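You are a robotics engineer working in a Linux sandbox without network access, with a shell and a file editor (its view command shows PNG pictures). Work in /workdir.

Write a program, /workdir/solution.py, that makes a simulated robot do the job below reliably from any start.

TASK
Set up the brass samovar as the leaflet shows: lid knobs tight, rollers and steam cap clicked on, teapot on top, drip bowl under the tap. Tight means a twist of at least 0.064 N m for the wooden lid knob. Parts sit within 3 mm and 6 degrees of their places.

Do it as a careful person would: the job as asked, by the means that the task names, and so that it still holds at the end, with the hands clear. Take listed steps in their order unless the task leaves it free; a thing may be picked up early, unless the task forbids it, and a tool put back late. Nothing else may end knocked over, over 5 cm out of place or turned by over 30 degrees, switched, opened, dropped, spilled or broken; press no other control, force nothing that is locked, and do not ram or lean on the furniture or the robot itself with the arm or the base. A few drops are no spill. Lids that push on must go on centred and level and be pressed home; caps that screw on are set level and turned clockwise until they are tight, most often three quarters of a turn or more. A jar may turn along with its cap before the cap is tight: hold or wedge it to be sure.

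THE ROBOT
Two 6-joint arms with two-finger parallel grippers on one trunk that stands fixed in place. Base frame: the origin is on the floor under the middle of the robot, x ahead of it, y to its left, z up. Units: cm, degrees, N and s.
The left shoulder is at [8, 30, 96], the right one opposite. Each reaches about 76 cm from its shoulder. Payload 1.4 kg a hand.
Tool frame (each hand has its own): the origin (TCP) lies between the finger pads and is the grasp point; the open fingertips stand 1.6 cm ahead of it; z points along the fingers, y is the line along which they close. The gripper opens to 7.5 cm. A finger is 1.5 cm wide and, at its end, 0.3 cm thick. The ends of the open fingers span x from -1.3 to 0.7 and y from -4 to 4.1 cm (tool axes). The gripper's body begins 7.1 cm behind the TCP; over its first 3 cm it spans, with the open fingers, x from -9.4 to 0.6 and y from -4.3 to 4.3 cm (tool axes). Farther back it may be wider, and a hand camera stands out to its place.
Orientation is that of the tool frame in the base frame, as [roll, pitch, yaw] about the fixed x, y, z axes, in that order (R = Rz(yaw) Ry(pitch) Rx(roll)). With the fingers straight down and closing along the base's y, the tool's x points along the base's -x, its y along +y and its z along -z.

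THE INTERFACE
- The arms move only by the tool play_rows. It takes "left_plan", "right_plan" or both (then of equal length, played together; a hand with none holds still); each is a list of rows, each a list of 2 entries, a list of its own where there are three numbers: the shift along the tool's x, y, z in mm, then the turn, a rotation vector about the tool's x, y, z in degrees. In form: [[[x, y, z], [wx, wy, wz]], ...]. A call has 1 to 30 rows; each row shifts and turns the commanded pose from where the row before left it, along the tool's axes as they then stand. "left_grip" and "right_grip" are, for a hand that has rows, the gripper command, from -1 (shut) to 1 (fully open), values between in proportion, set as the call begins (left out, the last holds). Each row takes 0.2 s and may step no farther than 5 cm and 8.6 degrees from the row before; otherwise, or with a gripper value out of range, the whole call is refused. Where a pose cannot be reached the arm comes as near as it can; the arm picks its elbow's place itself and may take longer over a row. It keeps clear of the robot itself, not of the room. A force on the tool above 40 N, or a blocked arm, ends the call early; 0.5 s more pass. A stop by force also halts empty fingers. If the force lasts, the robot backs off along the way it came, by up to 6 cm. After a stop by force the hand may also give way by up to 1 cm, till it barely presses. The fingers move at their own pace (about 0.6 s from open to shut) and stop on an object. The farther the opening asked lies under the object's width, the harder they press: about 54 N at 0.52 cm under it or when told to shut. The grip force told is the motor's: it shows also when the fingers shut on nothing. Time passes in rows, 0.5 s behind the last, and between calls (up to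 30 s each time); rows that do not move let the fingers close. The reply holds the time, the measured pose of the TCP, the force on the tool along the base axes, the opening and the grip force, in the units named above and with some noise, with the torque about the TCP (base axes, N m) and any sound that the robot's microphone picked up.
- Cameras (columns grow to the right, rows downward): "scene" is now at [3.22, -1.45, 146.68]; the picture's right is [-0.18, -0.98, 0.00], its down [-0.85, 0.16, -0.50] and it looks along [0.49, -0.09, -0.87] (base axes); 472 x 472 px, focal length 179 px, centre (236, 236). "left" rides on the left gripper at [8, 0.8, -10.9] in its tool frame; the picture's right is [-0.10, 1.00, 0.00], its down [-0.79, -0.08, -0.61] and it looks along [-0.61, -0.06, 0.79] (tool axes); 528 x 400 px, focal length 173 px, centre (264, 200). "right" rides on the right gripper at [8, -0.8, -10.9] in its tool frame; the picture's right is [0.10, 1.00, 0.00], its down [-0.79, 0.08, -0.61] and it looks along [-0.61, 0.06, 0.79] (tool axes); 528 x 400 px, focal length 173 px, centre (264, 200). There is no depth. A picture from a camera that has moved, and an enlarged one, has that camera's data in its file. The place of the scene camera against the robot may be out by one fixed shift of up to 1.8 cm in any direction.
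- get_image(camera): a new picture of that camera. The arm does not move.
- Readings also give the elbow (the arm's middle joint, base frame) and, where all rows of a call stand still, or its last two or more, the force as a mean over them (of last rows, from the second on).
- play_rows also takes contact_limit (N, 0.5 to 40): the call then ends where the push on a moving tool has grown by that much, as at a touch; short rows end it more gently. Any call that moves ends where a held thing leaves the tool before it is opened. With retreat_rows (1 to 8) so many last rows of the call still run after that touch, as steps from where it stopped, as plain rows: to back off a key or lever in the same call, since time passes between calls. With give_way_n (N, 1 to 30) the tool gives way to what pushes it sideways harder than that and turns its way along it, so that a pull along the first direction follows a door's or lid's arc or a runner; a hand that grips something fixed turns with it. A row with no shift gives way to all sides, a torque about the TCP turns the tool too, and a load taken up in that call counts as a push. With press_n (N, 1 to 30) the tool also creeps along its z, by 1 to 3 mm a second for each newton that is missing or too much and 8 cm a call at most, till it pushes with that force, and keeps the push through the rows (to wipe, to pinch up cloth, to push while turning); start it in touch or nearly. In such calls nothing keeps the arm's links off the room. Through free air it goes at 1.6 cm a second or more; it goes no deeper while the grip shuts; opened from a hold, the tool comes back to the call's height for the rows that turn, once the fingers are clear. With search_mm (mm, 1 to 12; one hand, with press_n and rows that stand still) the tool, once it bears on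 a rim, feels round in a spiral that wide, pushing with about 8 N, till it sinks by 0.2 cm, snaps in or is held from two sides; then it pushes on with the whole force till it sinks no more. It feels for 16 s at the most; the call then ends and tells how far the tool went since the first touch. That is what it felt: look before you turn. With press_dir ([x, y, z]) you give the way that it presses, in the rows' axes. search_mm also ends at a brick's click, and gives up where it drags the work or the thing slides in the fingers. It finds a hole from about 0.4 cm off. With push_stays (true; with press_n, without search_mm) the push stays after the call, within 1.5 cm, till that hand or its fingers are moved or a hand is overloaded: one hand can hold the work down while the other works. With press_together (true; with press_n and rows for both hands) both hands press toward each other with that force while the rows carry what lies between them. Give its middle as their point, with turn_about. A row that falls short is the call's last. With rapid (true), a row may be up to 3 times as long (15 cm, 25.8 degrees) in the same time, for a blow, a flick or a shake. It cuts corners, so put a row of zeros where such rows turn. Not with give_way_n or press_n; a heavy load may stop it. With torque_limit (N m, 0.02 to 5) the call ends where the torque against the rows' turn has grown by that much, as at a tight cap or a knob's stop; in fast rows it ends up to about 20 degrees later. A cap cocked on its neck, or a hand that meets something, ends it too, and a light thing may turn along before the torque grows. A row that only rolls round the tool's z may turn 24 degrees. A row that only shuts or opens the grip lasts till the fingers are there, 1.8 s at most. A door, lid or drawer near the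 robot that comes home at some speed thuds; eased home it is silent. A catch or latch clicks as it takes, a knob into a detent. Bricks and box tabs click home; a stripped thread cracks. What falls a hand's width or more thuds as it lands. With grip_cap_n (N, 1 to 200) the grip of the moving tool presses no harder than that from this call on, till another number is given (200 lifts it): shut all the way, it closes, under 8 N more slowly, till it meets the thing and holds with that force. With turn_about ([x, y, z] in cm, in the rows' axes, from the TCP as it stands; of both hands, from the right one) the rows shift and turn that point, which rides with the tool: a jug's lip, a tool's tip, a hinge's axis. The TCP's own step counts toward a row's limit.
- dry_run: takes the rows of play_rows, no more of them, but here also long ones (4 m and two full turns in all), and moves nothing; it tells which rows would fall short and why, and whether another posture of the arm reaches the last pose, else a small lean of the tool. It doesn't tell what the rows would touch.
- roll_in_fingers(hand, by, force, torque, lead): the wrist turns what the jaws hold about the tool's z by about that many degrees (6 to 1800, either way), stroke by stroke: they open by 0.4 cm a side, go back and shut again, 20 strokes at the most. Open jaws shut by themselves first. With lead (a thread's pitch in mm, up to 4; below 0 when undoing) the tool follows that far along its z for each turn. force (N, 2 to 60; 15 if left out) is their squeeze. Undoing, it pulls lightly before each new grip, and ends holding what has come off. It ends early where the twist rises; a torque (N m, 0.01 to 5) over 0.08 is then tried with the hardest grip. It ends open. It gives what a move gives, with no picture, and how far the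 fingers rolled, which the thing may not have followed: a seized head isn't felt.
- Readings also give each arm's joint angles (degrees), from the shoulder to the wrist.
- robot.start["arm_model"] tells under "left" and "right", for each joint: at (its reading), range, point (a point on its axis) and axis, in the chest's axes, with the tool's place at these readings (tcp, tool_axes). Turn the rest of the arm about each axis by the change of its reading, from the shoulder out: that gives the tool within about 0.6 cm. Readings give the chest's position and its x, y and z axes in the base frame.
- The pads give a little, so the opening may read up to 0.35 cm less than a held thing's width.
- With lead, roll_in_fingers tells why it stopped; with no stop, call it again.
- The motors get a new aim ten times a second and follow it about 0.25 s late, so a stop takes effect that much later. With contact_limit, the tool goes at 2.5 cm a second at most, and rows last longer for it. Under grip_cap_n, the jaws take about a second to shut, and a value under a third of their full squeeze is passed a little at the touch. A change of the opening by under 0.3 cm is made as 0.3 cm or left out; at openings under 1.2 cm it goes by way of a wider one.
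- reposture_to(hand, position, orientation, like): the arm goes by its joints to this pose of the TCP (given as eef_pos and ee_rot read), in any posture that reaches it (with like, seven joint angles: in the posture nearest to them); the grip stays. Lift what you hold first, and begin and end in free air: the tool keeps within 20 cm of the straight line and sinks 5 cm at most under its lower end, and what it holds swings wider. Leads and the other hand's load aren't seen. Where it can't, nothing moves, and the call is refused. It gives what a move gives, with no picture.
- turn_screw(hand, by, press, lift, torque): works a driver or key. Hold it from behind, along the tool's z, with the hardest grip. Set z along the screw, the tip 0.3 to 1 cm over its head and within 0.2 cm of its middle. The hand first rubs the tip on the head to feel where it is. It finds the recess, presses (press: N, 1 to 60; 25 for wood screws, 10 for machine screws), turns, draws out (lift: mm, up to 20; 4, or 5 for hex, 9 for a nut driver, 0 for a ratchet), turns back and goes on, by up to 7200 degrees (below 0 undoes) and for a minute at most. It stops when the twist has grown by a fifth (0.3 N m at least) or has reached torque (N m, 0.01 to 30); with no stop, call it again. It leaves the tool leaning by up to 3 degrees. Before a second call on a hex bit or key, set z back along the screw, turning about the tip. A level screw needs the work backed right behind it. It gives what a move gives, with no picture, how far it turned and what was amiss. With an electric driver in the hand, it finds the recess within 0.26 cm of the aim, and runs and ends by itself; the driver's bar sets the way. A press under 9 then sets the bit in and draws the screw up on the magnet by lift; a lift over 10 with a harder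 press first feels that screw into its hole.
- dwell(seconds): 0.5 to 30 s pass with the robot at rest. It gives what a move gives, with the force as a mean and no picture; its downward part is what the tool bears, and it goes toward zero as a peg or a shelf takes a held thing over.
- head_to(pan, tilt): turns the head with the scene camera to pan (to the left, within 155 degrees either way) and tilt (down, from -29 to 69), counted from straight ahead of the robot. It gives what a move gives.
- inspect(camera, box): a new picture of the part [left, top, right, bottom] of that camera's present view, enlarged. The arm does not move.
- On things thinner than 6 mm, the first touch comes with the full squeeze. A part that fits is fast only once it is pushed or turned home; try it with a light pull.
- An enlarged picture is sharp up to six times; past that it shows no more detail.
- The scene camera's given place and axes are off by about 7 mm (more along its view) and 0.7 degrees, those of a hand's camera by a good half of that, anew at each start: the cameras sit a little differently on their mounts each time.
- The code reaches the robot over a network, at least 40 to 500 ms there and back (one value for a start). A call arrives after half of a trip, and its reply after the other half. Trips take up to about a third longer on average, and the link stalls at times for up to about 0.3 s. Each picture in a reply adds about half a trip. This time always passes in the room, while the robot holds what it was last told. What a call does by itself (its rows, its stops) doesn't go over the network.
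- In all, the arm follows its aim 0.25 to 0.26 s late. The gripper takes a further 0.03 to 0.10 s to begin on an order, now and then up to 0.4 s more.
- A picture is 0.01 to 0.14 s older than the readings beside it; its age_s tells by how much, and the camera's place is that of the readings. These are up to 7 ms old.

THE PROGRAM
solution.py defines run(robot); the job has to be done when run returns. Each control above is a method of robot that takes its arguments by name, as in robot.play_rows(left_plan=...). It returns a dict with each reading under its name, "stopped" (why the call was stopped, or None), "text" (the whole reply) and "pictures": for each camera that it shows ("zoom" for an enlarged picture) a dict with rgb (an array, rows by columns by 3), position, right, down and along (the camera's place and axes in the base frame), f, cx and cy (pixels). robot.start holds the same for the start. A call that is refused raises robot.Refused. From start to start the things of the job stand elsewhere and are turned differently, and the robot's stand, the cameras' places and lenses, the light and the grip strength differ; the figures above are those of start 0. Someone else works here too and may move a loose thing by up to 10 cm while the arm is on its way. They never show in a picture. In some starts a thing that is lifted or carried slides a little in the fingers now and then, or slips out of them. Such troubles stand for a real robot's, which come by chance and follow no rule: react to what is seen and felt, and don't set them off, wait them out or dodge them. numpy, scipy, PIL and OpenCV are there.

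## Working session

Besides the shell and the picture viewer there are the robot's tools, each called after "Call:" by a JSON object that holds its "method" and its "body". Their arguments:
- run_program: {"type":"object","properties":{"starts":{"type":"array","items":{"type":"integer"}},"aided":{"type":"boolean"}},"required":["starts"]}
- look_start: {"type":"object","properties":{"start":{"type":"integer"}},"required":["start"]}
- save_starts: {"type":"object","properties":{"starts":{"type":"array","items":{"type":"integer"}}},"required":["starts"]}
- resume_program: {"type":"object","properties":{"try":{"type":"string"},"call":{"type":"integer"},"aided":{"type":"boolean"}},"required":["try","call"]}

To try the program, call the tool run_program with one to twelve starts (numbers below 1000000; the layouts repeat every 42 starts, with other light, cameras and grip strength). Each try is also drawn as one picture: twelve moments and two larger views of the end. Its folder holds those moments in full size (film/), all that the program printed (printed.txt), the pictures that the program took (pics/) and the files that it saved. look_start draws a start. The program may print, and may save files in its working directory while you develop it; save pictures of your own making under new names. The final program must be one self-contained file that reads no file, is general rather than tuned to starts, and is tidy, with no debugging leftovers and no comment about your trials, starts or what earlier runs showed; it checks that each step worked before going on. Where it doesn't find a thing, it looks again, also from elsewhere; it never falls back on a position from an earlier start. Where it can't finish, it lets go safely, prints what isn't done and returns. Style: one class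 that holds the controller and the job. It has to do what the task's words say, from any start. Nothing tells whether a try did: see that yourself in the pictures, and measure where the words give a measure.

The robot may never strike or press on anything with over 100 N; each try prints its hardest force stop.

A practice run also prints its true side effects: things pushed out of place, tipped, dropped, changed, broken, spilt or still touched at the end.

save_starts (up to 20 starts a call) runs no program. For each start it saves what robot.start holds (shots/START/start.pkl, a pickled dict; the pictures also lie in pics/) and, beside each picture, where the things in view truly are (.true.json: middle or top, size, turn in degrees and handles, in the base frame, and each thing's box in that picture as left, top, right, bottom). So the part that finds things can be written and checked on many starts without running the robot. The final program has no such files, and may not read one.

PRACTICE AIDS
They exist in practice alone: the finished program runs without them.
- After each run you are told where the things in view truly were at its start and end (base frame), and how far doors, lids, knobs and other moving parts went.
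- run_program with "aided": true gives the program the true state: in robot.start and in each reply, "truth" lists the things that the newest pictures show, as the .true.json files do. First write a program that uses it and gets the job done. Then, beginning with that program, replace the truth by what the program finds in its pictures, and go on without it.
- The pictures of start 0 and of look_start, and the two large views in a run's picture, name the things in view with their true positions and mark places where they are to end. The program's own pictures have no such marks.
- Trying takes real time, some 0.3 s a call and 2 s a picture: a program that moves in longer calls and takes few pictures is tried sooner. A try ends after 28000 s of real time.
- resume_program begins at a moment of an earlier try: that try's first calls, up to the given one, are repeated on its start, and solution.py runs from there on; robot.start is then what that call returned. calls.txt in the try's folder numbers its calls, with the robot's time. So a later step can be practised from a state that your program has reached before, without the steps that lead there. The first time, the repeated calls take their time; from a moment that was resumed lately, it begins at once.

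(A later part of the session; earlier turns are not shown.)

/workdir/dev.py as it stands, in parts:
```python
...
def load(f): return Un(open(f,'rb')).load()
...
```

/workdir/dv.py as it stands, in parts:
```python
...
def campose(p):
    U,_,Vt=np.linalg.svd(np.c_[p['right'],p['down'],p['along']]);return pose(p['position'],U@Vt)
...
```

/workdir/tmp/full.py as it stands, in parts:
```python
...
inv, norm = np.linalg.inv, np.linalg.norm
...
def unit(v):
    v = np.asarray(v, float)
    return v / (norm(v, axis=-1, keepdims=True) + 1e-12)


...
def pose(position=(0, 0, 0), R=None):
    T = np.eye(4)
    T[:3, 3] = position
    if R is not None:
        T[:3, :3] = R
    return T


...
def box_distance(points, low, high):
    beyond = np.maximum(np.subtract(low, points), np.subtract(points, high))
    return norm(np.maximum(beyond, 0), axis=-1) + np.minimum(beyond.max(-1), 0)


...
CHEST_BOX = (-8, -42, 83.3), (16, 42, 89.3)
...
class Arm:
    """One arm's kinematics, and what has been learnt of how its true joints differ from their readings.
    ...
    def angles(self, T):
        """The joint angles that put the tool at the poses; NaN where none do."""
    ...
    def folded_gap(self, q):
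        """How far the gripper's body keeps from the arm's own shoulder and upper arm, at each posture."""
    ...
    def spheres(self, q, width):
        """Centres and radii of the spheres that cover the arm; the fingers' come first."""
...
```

View /workdir/runs/056_start80/film.png

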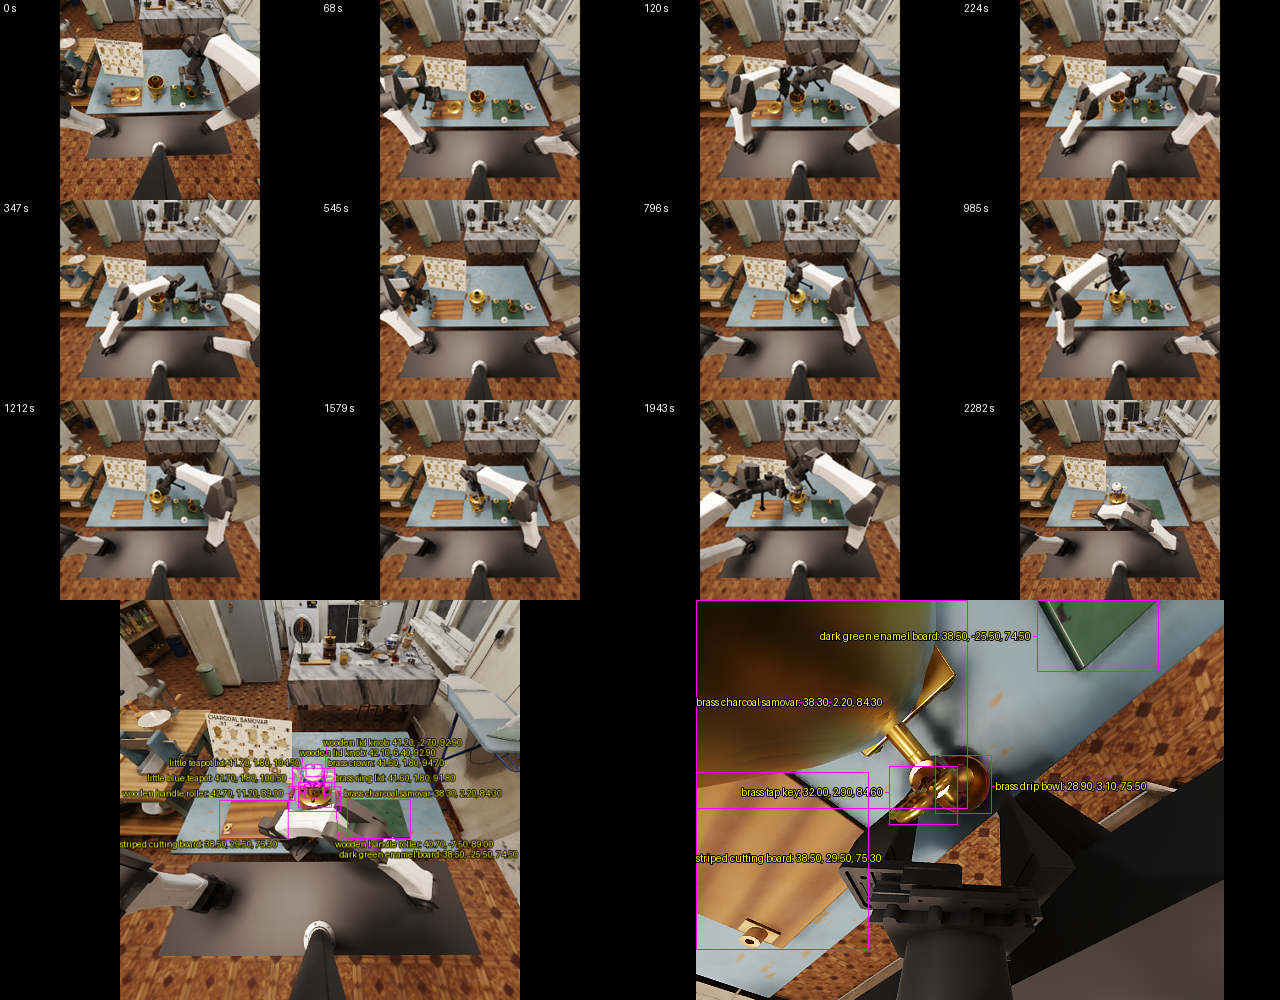

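View /workdir/runs/056_start523/film.png

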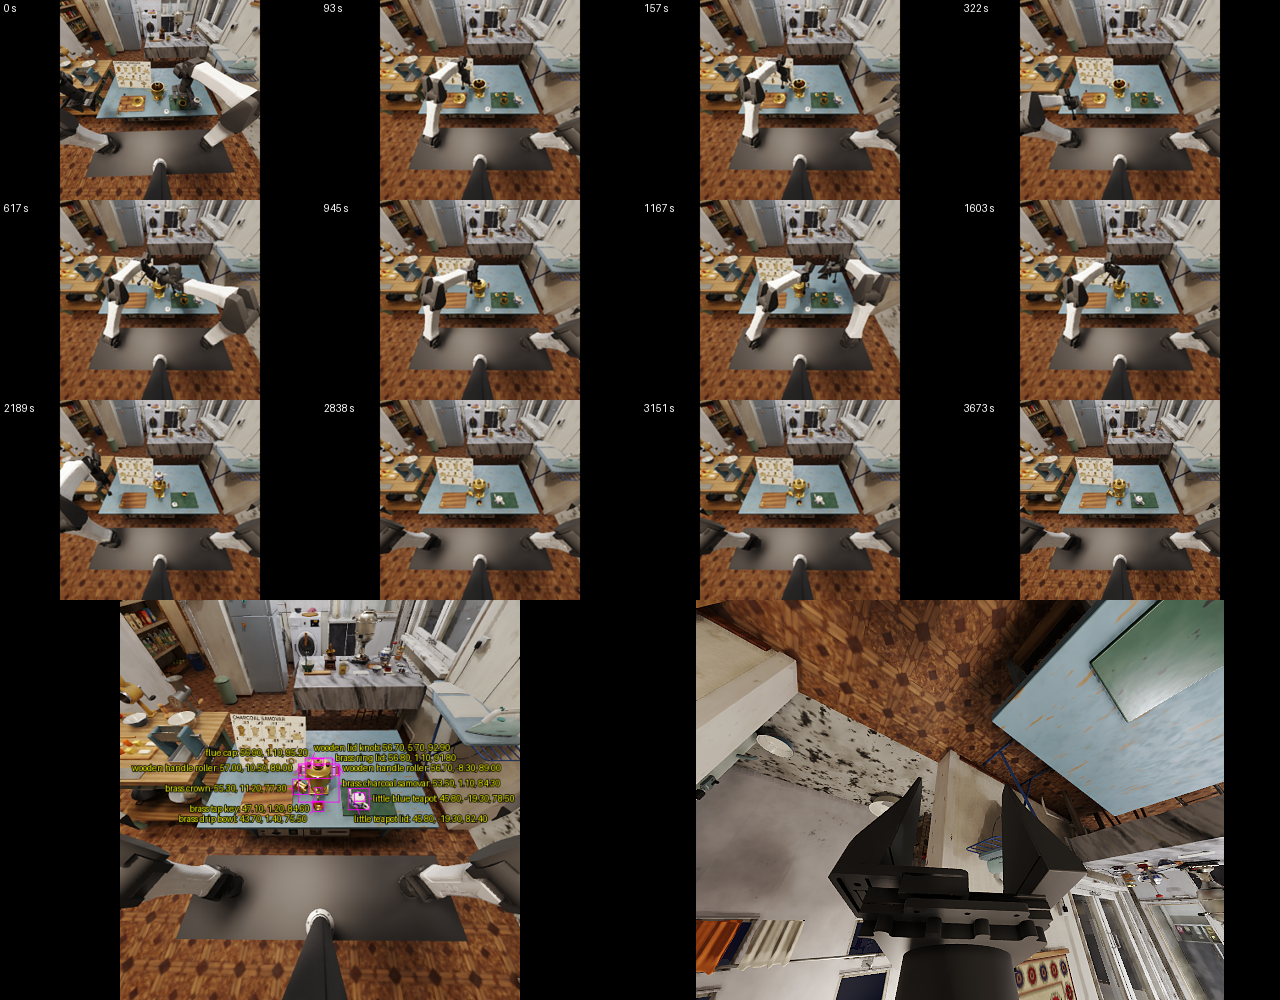

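```bash
cd /workdir; ls -ld --time-style=full-iso runs/056*/film.png runs/056*/solution.py | cut -c30-; tail -125 runs/056_start80/calls.txt | head -62 | awk '{printf "%s %s %s; ", $1,$2,$4}'; echo; sed -n '/def set_part/,/def turn_home/p' src/k_job.py
```

```text
813 1970-01-01 00:00:00.000000000 +0000 runs/056_start301/film.png
545 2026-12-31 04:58:09.448060586 +0000 runs/056_start301/solution.py
937 1970-01-01 00:00:00.000000000 +0000 runs/056_start523/film.png
545 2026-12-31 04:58:05.975671321 +0000 runs/056_start523/solution.py
025 1970-01-01 00:00:00.000000000 +0000 runs/056_start77/film.png
545 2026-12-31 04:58:09.582517946 +0000 runs/056_start77/solution.py
464 1970-01-01 00:00:00.000000000 +0000 runs/056_start80/film.png
545 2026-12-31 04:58:07.893236799 +0000 runs/056_start80/solution.py
1256 2094.4 reposture_to; 1257 2100.9 play_rows; 1258 2101.7 reposture_to; 1259 2101.9 inspect; 1260 2102.3 inspect; 1261 2108.5 play_rows; 1262 2108.6 get_image; 1263 2108.9 inspect; 1264 2109.2 inspect; 1265 2117.7 play_rows; 1266 2117.9 get_image; 1267 2118.2 inspect; 1268 2120.7 play_rows; 1269 2120.8 inspect; 1270 2123.1 play_rows; 1271 2124.7 play_rows; 1272 2126.8 play_rows; 1273 2129.0 play_rows; 1274 2129.1 inspect; 1275 2140.5 play_rows; 1276 2146.2 play_rows; 1277 2146.3 get_image; 1278 2146.8 inspect; 1279 2150.0 inspect; 1280 2150.2 inspect; 1281 2155.1 play_rows; 1282 2156.9 play_rows; 1283 2157.0 inspect; 1284 2157.2 inspect; 1285 2159.5 play_rows; 1286 2161.1 play_rows; 1287 2162.8 play_rows; 1288 2164.4 play_rows; 1289 2164.5 inspect; 1290 2164.7 inspect; 1291 2166.8 play_rows; 1292 2168.4 play_rows; 1293 2170.1 play_rows; 1294 2171.7 play_rows; 1295 2173.3 play_rows; 1296 2173.5 inspect; 1297 2173.7 inspect; 1298 2175.7 play_rows; 1299 2177.6 play_rows; 1300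 2177.8 inspect; 1301 2177.9 inspect; 1302 2180.0 play_rows; 1303 2181.2 play_rows; 1304 2183.1 play_rows; 1305 2184.1 reposture_to; 1306 2185.6 play_rows; 1307 2187.4 play_rows; 1308 2188.4 reposture_to; 1309 2189.8 play_rows; 1310 2191.6 play_rows; 1311 2192.6 reposture_to; 1312 2194.0 play_rows; 1313 2195.9 play_rows; 1314 2196.8 reposture_to; 1315 2198.2 play_rows; 1316 2200.2 play_rows; 1317 2201.2 reposture_to; 
    def set_part(self, seat):
        """Sets a part on its seat, unless it is found to be fixed there already."""
        arm = next((arm for arm in self.arms if arm.held), None)
        part = arm.held if arm else self.choose_part(seat)
        if not arm and seat in self.fixed and self.aloft(part):
            self.examine(part)
            if (self.misfit(part, seat) < seat.limits).all():
                return part.set(seat, self.carrier(seat))
        arm = arm or self.fetch(part, seat)
        self.begun.add(seat)
        self.heard = ''
        try:
            self.present(arm, seat)
            self.insert(arm, seat)
            if seat.fixing == 'click':
                self.click(arm, seat)
        except Failed:
            if not (arm.held and seat.fixing == 'click' and self.snapped()):
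                raise
        if seat.fixing:
            self.fixed.add(seat)
        try:
            self.release(arm)
        finally:
            part.set(seat, self.carrier(seat))

    # ------------------------------------------------------------ checking parts

    def sits(self, part, slack):
        """Looks at a part that has been let go on its seat, and tells whether it sits right, its turn aside."""
        lid = part.parent if part.seat.fixing else part
        if lid is self.carrier(SEATS[4]) is not self.samovar:
            self.lid_turn(lid)
        else:
            self.track_samovar()
        pictures = self.views(part.middle, part.shape.reach + 2.5)
        self.ground(part, pictures[0])
        free = {part: doubt_about(part, [0.15] * 3, [2, 2, 4]) if self.aloft(part) else self.resting_doubt(part, 0.15, 4)}
        self.observe(pictures, free)
        if seek(pictures, part, doubt_about(part, [0.3] * 3, [4, 4, 15])):
            self.observe(pictures, free)
        seen = any(support > 0.33 and count > 15 for support, count in (picture.support(part) for picture in pictures))
        return seen and (self.misfit(part, part.seat) < slack * part.seat.limits).all()

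    def centred(self, part, slack):
        """Tells whether a part is near enough to its place, from the head's free view of it lying flat on its seat."""
        for arm in self.arms:
            self.park(arm)
        self.track_samovar()
        picture = self.picture(None, part.middle, part.shape.reach + 2.5)
        picture.things, picture.screens = [part], picture.things + picture.screens
        height = TABLE_HEIGHT + sum(other.seat.T[2, 3] for other in self.parts if part.carried_by(other))
        x, y, _ = apply(part.world, Z * part.shape.middle[2])
        part.move(upright((x, y, height), heading(part.world[:3, 0])) @ inv(part.world))
        fit([picture], {part: doubt_about(part, (0.3, 0.3, 0), (0, 0, 3))}, (0.2, 0.1, 0.05))
        offset = self.seat_offset(part, part.seat) * [1, 1, 0]
        play = (part.parent.world - self.samovar.T)[:3, 3] * [1, 1, 0]
        good = norm(offset) <= slack * OFF_CENTRE and norm([offset + play / 2, offset - play / 2], axis=1).max() <= OFF_AXIS
        if not good:
            self.trims[part.seat] = np.clip(self.trims[part.seat] - 0.35 * offset, -0.12, 0.12)
        return good

    def shake(self, seat):
        """Notes that the parts which work at this seat may have shaken are to be checked again."""
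        for part in self.parts:
            part.checked &= part.kind not in seat.shakes

    def confirm(self, part):
        """Makes sure that a part sits right, by a second look if need be, and turns it to its place.

        Each turn makes up for most of what the one before has lost in the play of joints and pads.
        """
        seat, probes, angle, expected = part.seat, apply(part.world, part.shape.surface[::20]), 0, 0
        screens = [thing for thing in [self.samovar, *self.parts] if thing is not part]
        if all(hidden_by(screens, arm.camera.world[:3, 3], probes).mean() > 0.7 for arm in self.watchers(part.middle)):
            self.look_at(probes, (30, 60), (19, 25))
        for _ in range(6):
            slack = 1.3 if self.covers(part) else 1
            sits = self.sits(part, slack)
            if not sits or abs(self.misturn(part)) > slack * MISTURN and part.kind is not LID:
                self.look_at(probes, (30, 60), (19, 25))
                sits = self.sits(part, slack)
            if not (sits and (seat.guided or self.centred(part, slack))):
                part.unset()
                raise Failed(f'the {seat.name} does not sit right')
            misturn = self.misturn(part)
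            if abs(misturn) < slack * MISTURN:
                part.checked = True
                return
            lost = np.clip((expected - misturn) * np.sign(angle), 0, 12)
            angle = np.clip(-misturn - 0.7 * lost * np.sign(misturn), -30, 30)
            expected = misturn + angle
            self.uncover(part)
            self.shake(seat)
            self.turn_home(part, angle)
        raise Failed(f'the {seat.name} does not turn to its place')

    def turn_home(self, part, angle):
```

```bash
cd /workdir; cat pm2.py | head -20; tail -112 runs/056_start80/calls.txt | awk '{printf "%s %s; ", $2,substr($4,1,4)}'; echo; ls runs/056_start80/pics | tail -8; ls runs/056_start80/film; f=$(ls runs/056_start80/pics/*.json | tail -2); for x in $f; do echo $x; cut -c1-700 $x | tr -d ' \n' | cut -c1-600; echo; done; awk '$2>2150 && $2<2840 && $4=="reposture_to"{printf "%s:%s ", $1,$2}' runs/056_start523/calls.txt; echo; ls runs/056_start523/pics | wc -l; ls runs/056_start523/pics | sed -n '1,6p'
```

```text
"""pm2.py RUN n1 n2 ... | a-b : montage of the program's pictures by call number -> tmp/a.png"""
import sys,glob,os
from PIL import Image,ImageDraw
run=sys.argv[1];size=int(os.environ.get('SZ',310));cols=int(os.environ.get('COLS',6))
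al={int(os.path.basename(f).split('_')[0]):f for f in glob.glob(f'/workdir/runs/{run}/pics/*.png')}
ns=[]
for a in sys.argv[2:]:
    if '-' in a:
        lo,hi=map(int,a.split('-'));ns+=[n for n in range(lo,hi+1) if n in al]
    else: ns.append(int(a))
if os.environ.get('ZOOM'):ns=[n for n in ns if 'zoom' in al[n]]
M=Image.new('RGB',(cols*size,-(-len(ns)//cols)*size))
for k,n in enumerate(ns):
    i=Image.open(al[n]).convert('RGB');s=size/max(i.size);i=i.resize((int(i.width*s),int(i.height*s)),Image.LANCZOS);ImageDraw.Draw(i).text((3,3),str(n),fill='red');M.paste(i,(k%cols*size,k//cols*size))
M.save('/workdir/tmp/a.png');print(ns)
2120.8 insp; 2123.1 play; 2124.7 play; 2126.8 play; 2129.0 play; 2129.1 insp; 2140.5 play; 2146.2 play; 2146.3 get_; 2146.8 insp; 2150.0 insp; 2150.2 insp; 2155.1 play; 2156.9 play; 2157.0 insp; 2157.2 insp; 2159.5 play; 2161.1 play; 2162.8 play; 2164.4 play; 2164.5 insp; 2164.7 insp; 2166.8 play; 2168.4 play; 2170.1 play; 2171.7 play; 2173.3 play; 2173.5 insp; 2173.7 insp; 2175.7 play; 2177.6 play; 2177.8 insp; 2177.9 insp; 2180.0 play; 2181.2 play; 2183.1 play; 2184.1 repo; 2185.6 play; 2187.4 play; 2188.4 repo; 2189.8 play; 2191.6 play; 2192.6 repo; 2194.0 play; 2195.9 play; 2196.8 repo; 2198.2 play; 2200.2 play; 2201.2 repo; 2203.0 play; 2203.9 repo; 2205.8 play; 2206.7 repo; 2208.6 play; 2209.5 repo; 2211.4 play; 2212.3 repo; 2214.2 play; 2215.1 repo; 2217.0 play; 2217.9 repo; 2219.8 play; 2220.7 repo; 2222.5 play; 2223.5 repo; 2225.3 play; 2226.2 repo; 2227.2 repo; 2229.0 play; 2229.9 repo; 2231.8 play; 2232.7 repo; 2234.6 play; 2235.6 repo; 2237.4 play; 2238.4 repo; 2240.2 play; 2241.2 repo; 2243.0 play; 2244.0 repo; 2244.8 repo; 2246.5 play; 2247.3 repo; 2248.2 repo; 2249.0 repo; 2250.7 play; 2251.5 repo; 2252.3 repo; 2253.2 repo; 2254.9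 play; 2255.7 repo; 2256.6 repo; 2257.4 repo; 2259.2 play; 2260.0 repo; 2260.8 repo; 2261.6 repo; 2263.4 play; 2264.2 repo; 2265.1 repo; 2265.9 repo; 2267.6 play; 2268.5 repo; 2270.4 play; 2271.3 repo; 2273.2 play; 2274.1 repo; 2276.0 play; 2276.9 repo; 2278.8 play; 2279.7 repo; 2281.5 play; 
994_zoom.json
994_zoom.png
995_zoom.json
995_zoom.png
997_zoom.json
997_zoom.png
998_zoom.json
998_zoom.png
00_0s.png
01_68s.png
02_120s.png
03_224s.png
04_347s.png
05_545s.png
06_796s.png
07_985s.png
08_1212s.png
09_1579s.png
10_1943s.png
11_2282s.png
runs/056_start80/pics/997_zoom.json
{"position":[30.15,25.45,101.05],"right":[0.9252,0.3321,-0.1836],"down":[0.0988,0.2564,0.9615],"along":[0.3664,-0.9078,0.2044],"f":1035.3,"cx":270.0,"cy":817.9,"age_s":0.055}

runs/056_start80/pics/998_zoom.json
{"position":[26.42,-0.12,103.58],"right":[-0.2599,0.9656,-0.0054],"down":[0.5767,0.1597,0.8011],"along":[0.7745,0.2051,-0.5984],"f":878.0,"cx":258.9,"cy":273.4,"age_s":0.025}

1222:2153.8 1223:2154.7 1240:2193.4 1248:2208.4 1297:2290.3 1299:2297.9 1356:2409.9 1359:2422.4 1362:2424.0 1364:2426.4 1382:2449.0 1386:2459.0 1387:2459.9 1450:2552.5 1451:2553.4 1455:2563.4 1456:2564.3 1479:2590.3 1516:2658.0 1523:2673.5 1524:2674.3 1528:2687.5 1529:2688.4 1616:2806.2 1619:2814.9 1620:2815.8 1628:2826.7 1631:2835.4 1632:2836.3 
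2546
000_left.json
000_left.png
000_right.json
000_right.png
000_scene.json
000_scene.png
```

```bash
cd /workdir; ZOOM=1 SZ=200 COLS=10 python3 pm2.py 056_start523 1300-1385; awk '$1>=1355 && $1<=1390{printf "%s %s %s; ", $1,$2,substr($4,1,4)}' runs/056_start523/calls.txt; echo; python3 - <<'EOF'
import json,glob,os
from dv import *
st=json.load(open('runs/056_start80/pics/000_right.json'));print(st)
a=Arm('right')
cam=pose([8,-0.8,-10.9],np.c_[unit(np.array([.1,1,0])),unit(np.array([-.79,.08,-.61])),unit(np.array([-.61,.06,.79]))])
U,_,Vt=np.linalg.svd(cam[:3,:3]);cam[:3,:3]=U@Vt
for n in (1283,1284,1289,1290,1296,1297,1300,1301):
    p=json.load(open(glob.glob(f'runs/056_start80/pics/{n}_*.json')[0]));T=campose(p)@inv(cam);q=a.angles(T)
    print(n,T[:3,3],T[:3,2],q,a.folded_gap(q[None]))
    if n>=1300 and np.isfinite(q).all():
        P,r=a.spheres(q[None],3.0);d=box_distance(P[0]-[0,0,96],*CHEST_BOX)-r;print('  chest gap',d[:90].min(),d[90:110].min(),d[110:].round(1))
print(CHEST_BOX)
EOF
```

```text
[1308, 1309, 1312, 1313, 1319, 1321, 1325, 1329, 1332, 1333, 1334, 1335, 1341, 1342, 1344, 1345, 1349, 1350, 1354, 1355, 1356, 1357, 1358, 1359, 1360, 1361, 1367, 1368, 1372, 1373, 1376, 1378, 1382]
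1355 2409.0 play; 1356 2409.9 repo; 1357 2416.8 play; 1358 2421.5 play; 1359 2422.4 repo; 1360 2422.6 insp; 1361 2423.0 insp; 1362 2424.0 repo; 1363 2425.5 play; 1364 2426.4 repo; 1365 2426.7 insp; 1366 2427.1 insp; 1367 2435.4 play; 1368 2436.7 play; 1369 2436.9 get_; 1370 2437.4 insp; 1371 2437.7 insp; 1372 2438.0 insp; 1373 2438.7 insp; 1374 2439.0 insp; 1375 2439.3 insp; 1376 2440.5 insp; 1377 2440.8 insp; 1378 2447.0 play; 1379 2447.2 get_; 1380 2447.6 insp; 1381 2447.8 insp; 1382 2449.0 repo; 1383 2450.3 play; 1384 2457.1 play; 1385 2458.2 play; 1386 2459.0 repo; 1387 2459.9 repo; 1388 2460.1 insp; 1389 2460.6 insp; 1390 2460.9 insp; 
{'position': [20.41, -18.53, 113.71], 'right': [-0.0985, 0.9951, -0.0073], 'down': [0.7817, 0.0819, 0.6183], 'along': [0.6159, 0.0552, -0.7859], 'f': 173.4, 'cx': 264.0, 'cy': 200.0, 'age_s': 0.036}
Traceback (most recent call last):
  File "<stdin>", line 8, in <module>
IndexError: list index out of range
```

View /workdir/tmp/a.png

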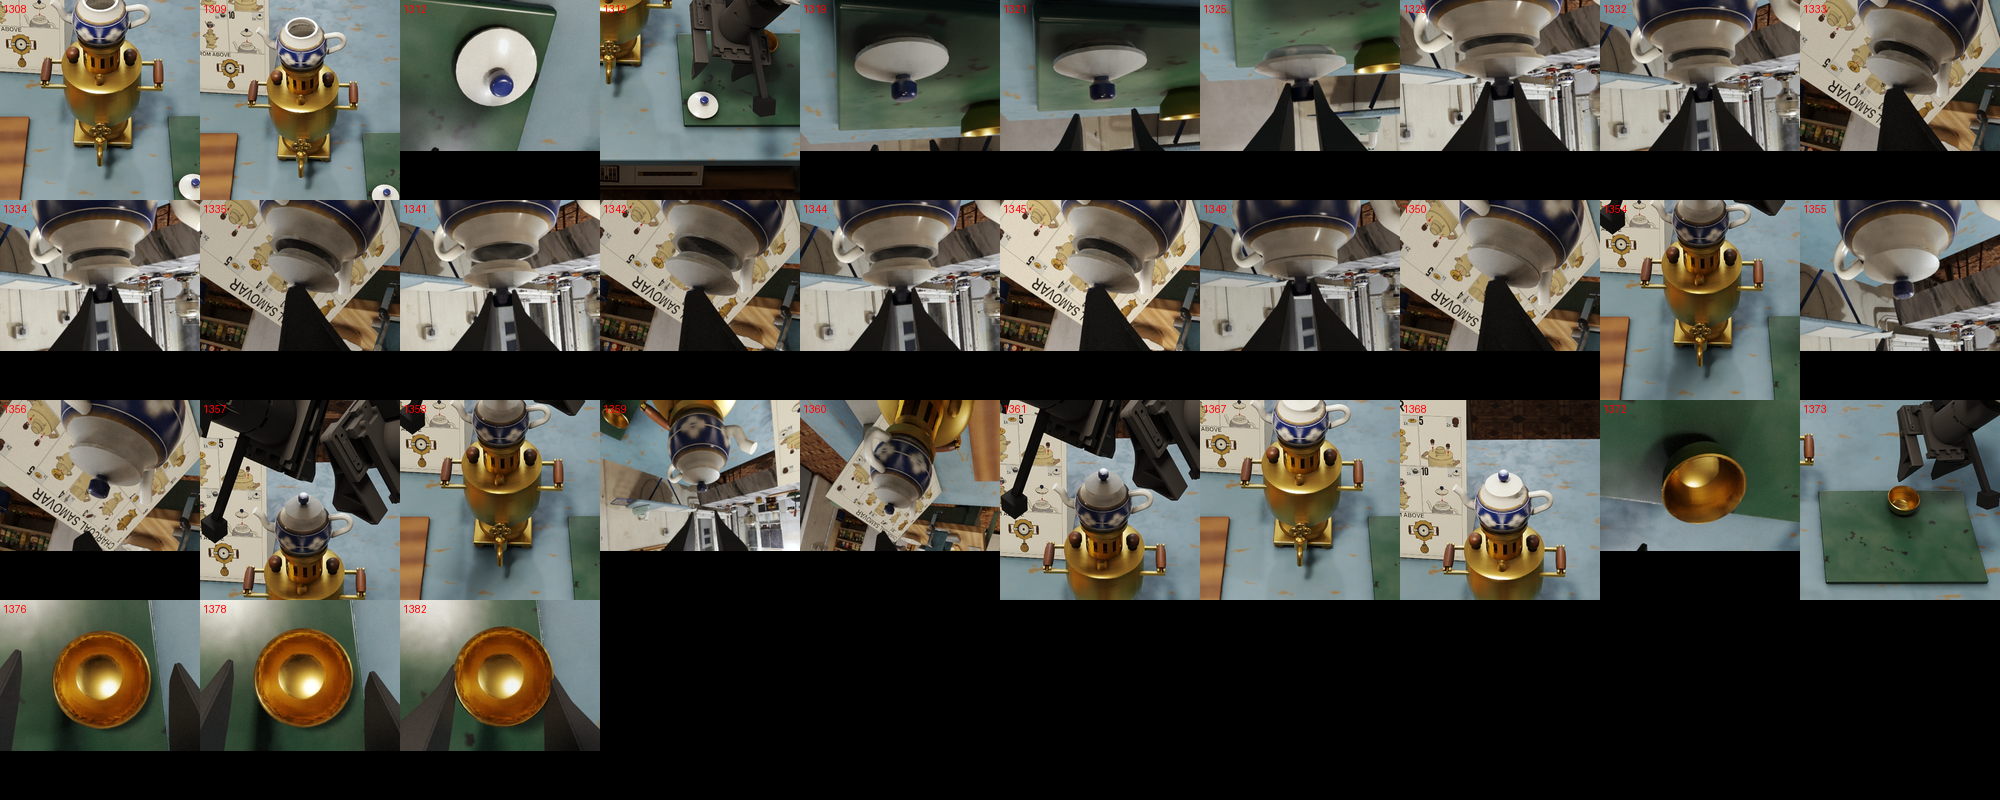

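```bash
cd /workdir; ZOOM=1 SZ=200 COLS=10 python3 pm2.py 056_start523 1420-1640 >/dev/null; python3 - <<'EOF'
import json,glob,os
from dv import *
a=Arm('right')
cam=pose([8,-0.8,-10.9],np.c_[unit(np.array([.1,1,0])),unit(np.array([-.79,.08,-.61])),unit(np.array([-.61,.06,.79]))])
U,_,Vt=np.linalg.svd(cam[:3,:3]);cam[:3,:3]=U@Vt
fs=sorted(glob.glob('runs/056_start80/pics/*.json'),key=lambda f:int(os.path.basename(f).split('_')[0]))[-8:]
for f in fs:
    p=json.load(open(f));T=campose(p)@inv(cam);q=a.angles(T)
    print(os.path.basename(f),T[:3,3],T[:3,2],q,a.folded_gap(q[None]))
    if np.isfinite(q).all():
        P,r=a.spheres(q[None],3.0);d=box_distance(P[0]-[0,0,96],*CHEST_BOX)-r;print('  chest gap',d[:90].min().round(1),d[90:110].min().round(1),d[110:].round(1))
print(CHEST_BOX)
EOF
```

```text
1350_zoom.json [28.02  4.15 78.49] [ 0.17 -0.18 -0.97] [ 67.82  50.05  82.28  53.64 102.95 -61.56] [19.58]
  chest gap 95.4 78.9 [69.  64.5 60.8 63.8 66.9 70.  73.1 81.7 81.5]
1351_zoom.json [ 11.15   0.01 135.68] [ 0.94  0.   -0.35] [111.46    nan    nan    nan 150.87 -35.63] [nan]
1356_zoom.json [28.4   4.49 78.61] [ 0.19 -0.17 -0.97] [ 67.85  50.02  82.13  53.02 103.67 -63.03] [19.63]
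  chest gap 95.4 78.9 [68.9 64.5 60.8 63.8 66.8 69.9 73.1 81.5 81.4]
1357_zoom.json [ 11.15   0.01 135.68] [ 0.94  0.   -0.35] [111.46    nan    nan    nan 150.87 -35.63] [nan]
1363_zoom.json [28.35  4.38 78.65] [ 0.19 -0.18 -0.97] [ 67.94  50.01  82.19  53.25 103.9  -62.8 ] [19.61]
  chest gap 95.3 78.9 [68.9 64.4 60.8 63.8 66.8 69.9 73.1 81.6 81.4]
1364_zoom.json [ 11.15   0.01 135.68] [ 0.94  0.   -0.35] [111.46    nan    nan    nan 150.87 -35.63] [nan]
1367_zoom.json [28.28  4.19 78.32] [ 0.18 -0.18 -0.97] [ 67.91  50.36  82.43  53.19 103.81 -63.29] [19.61]
  chest gap 95.6 79.2 [69.  64.5 61.  64.  67.1 70.2 73.4 82.  81.8]
1368_zoom.json [ 11.15   0.01 135.68] [ 0.94  0.   -0.35] [111.46    nan    nan    nan 150.87 -35.63] [nan]
((-8, -42, 83.3), (16, 42, 89.3))
```

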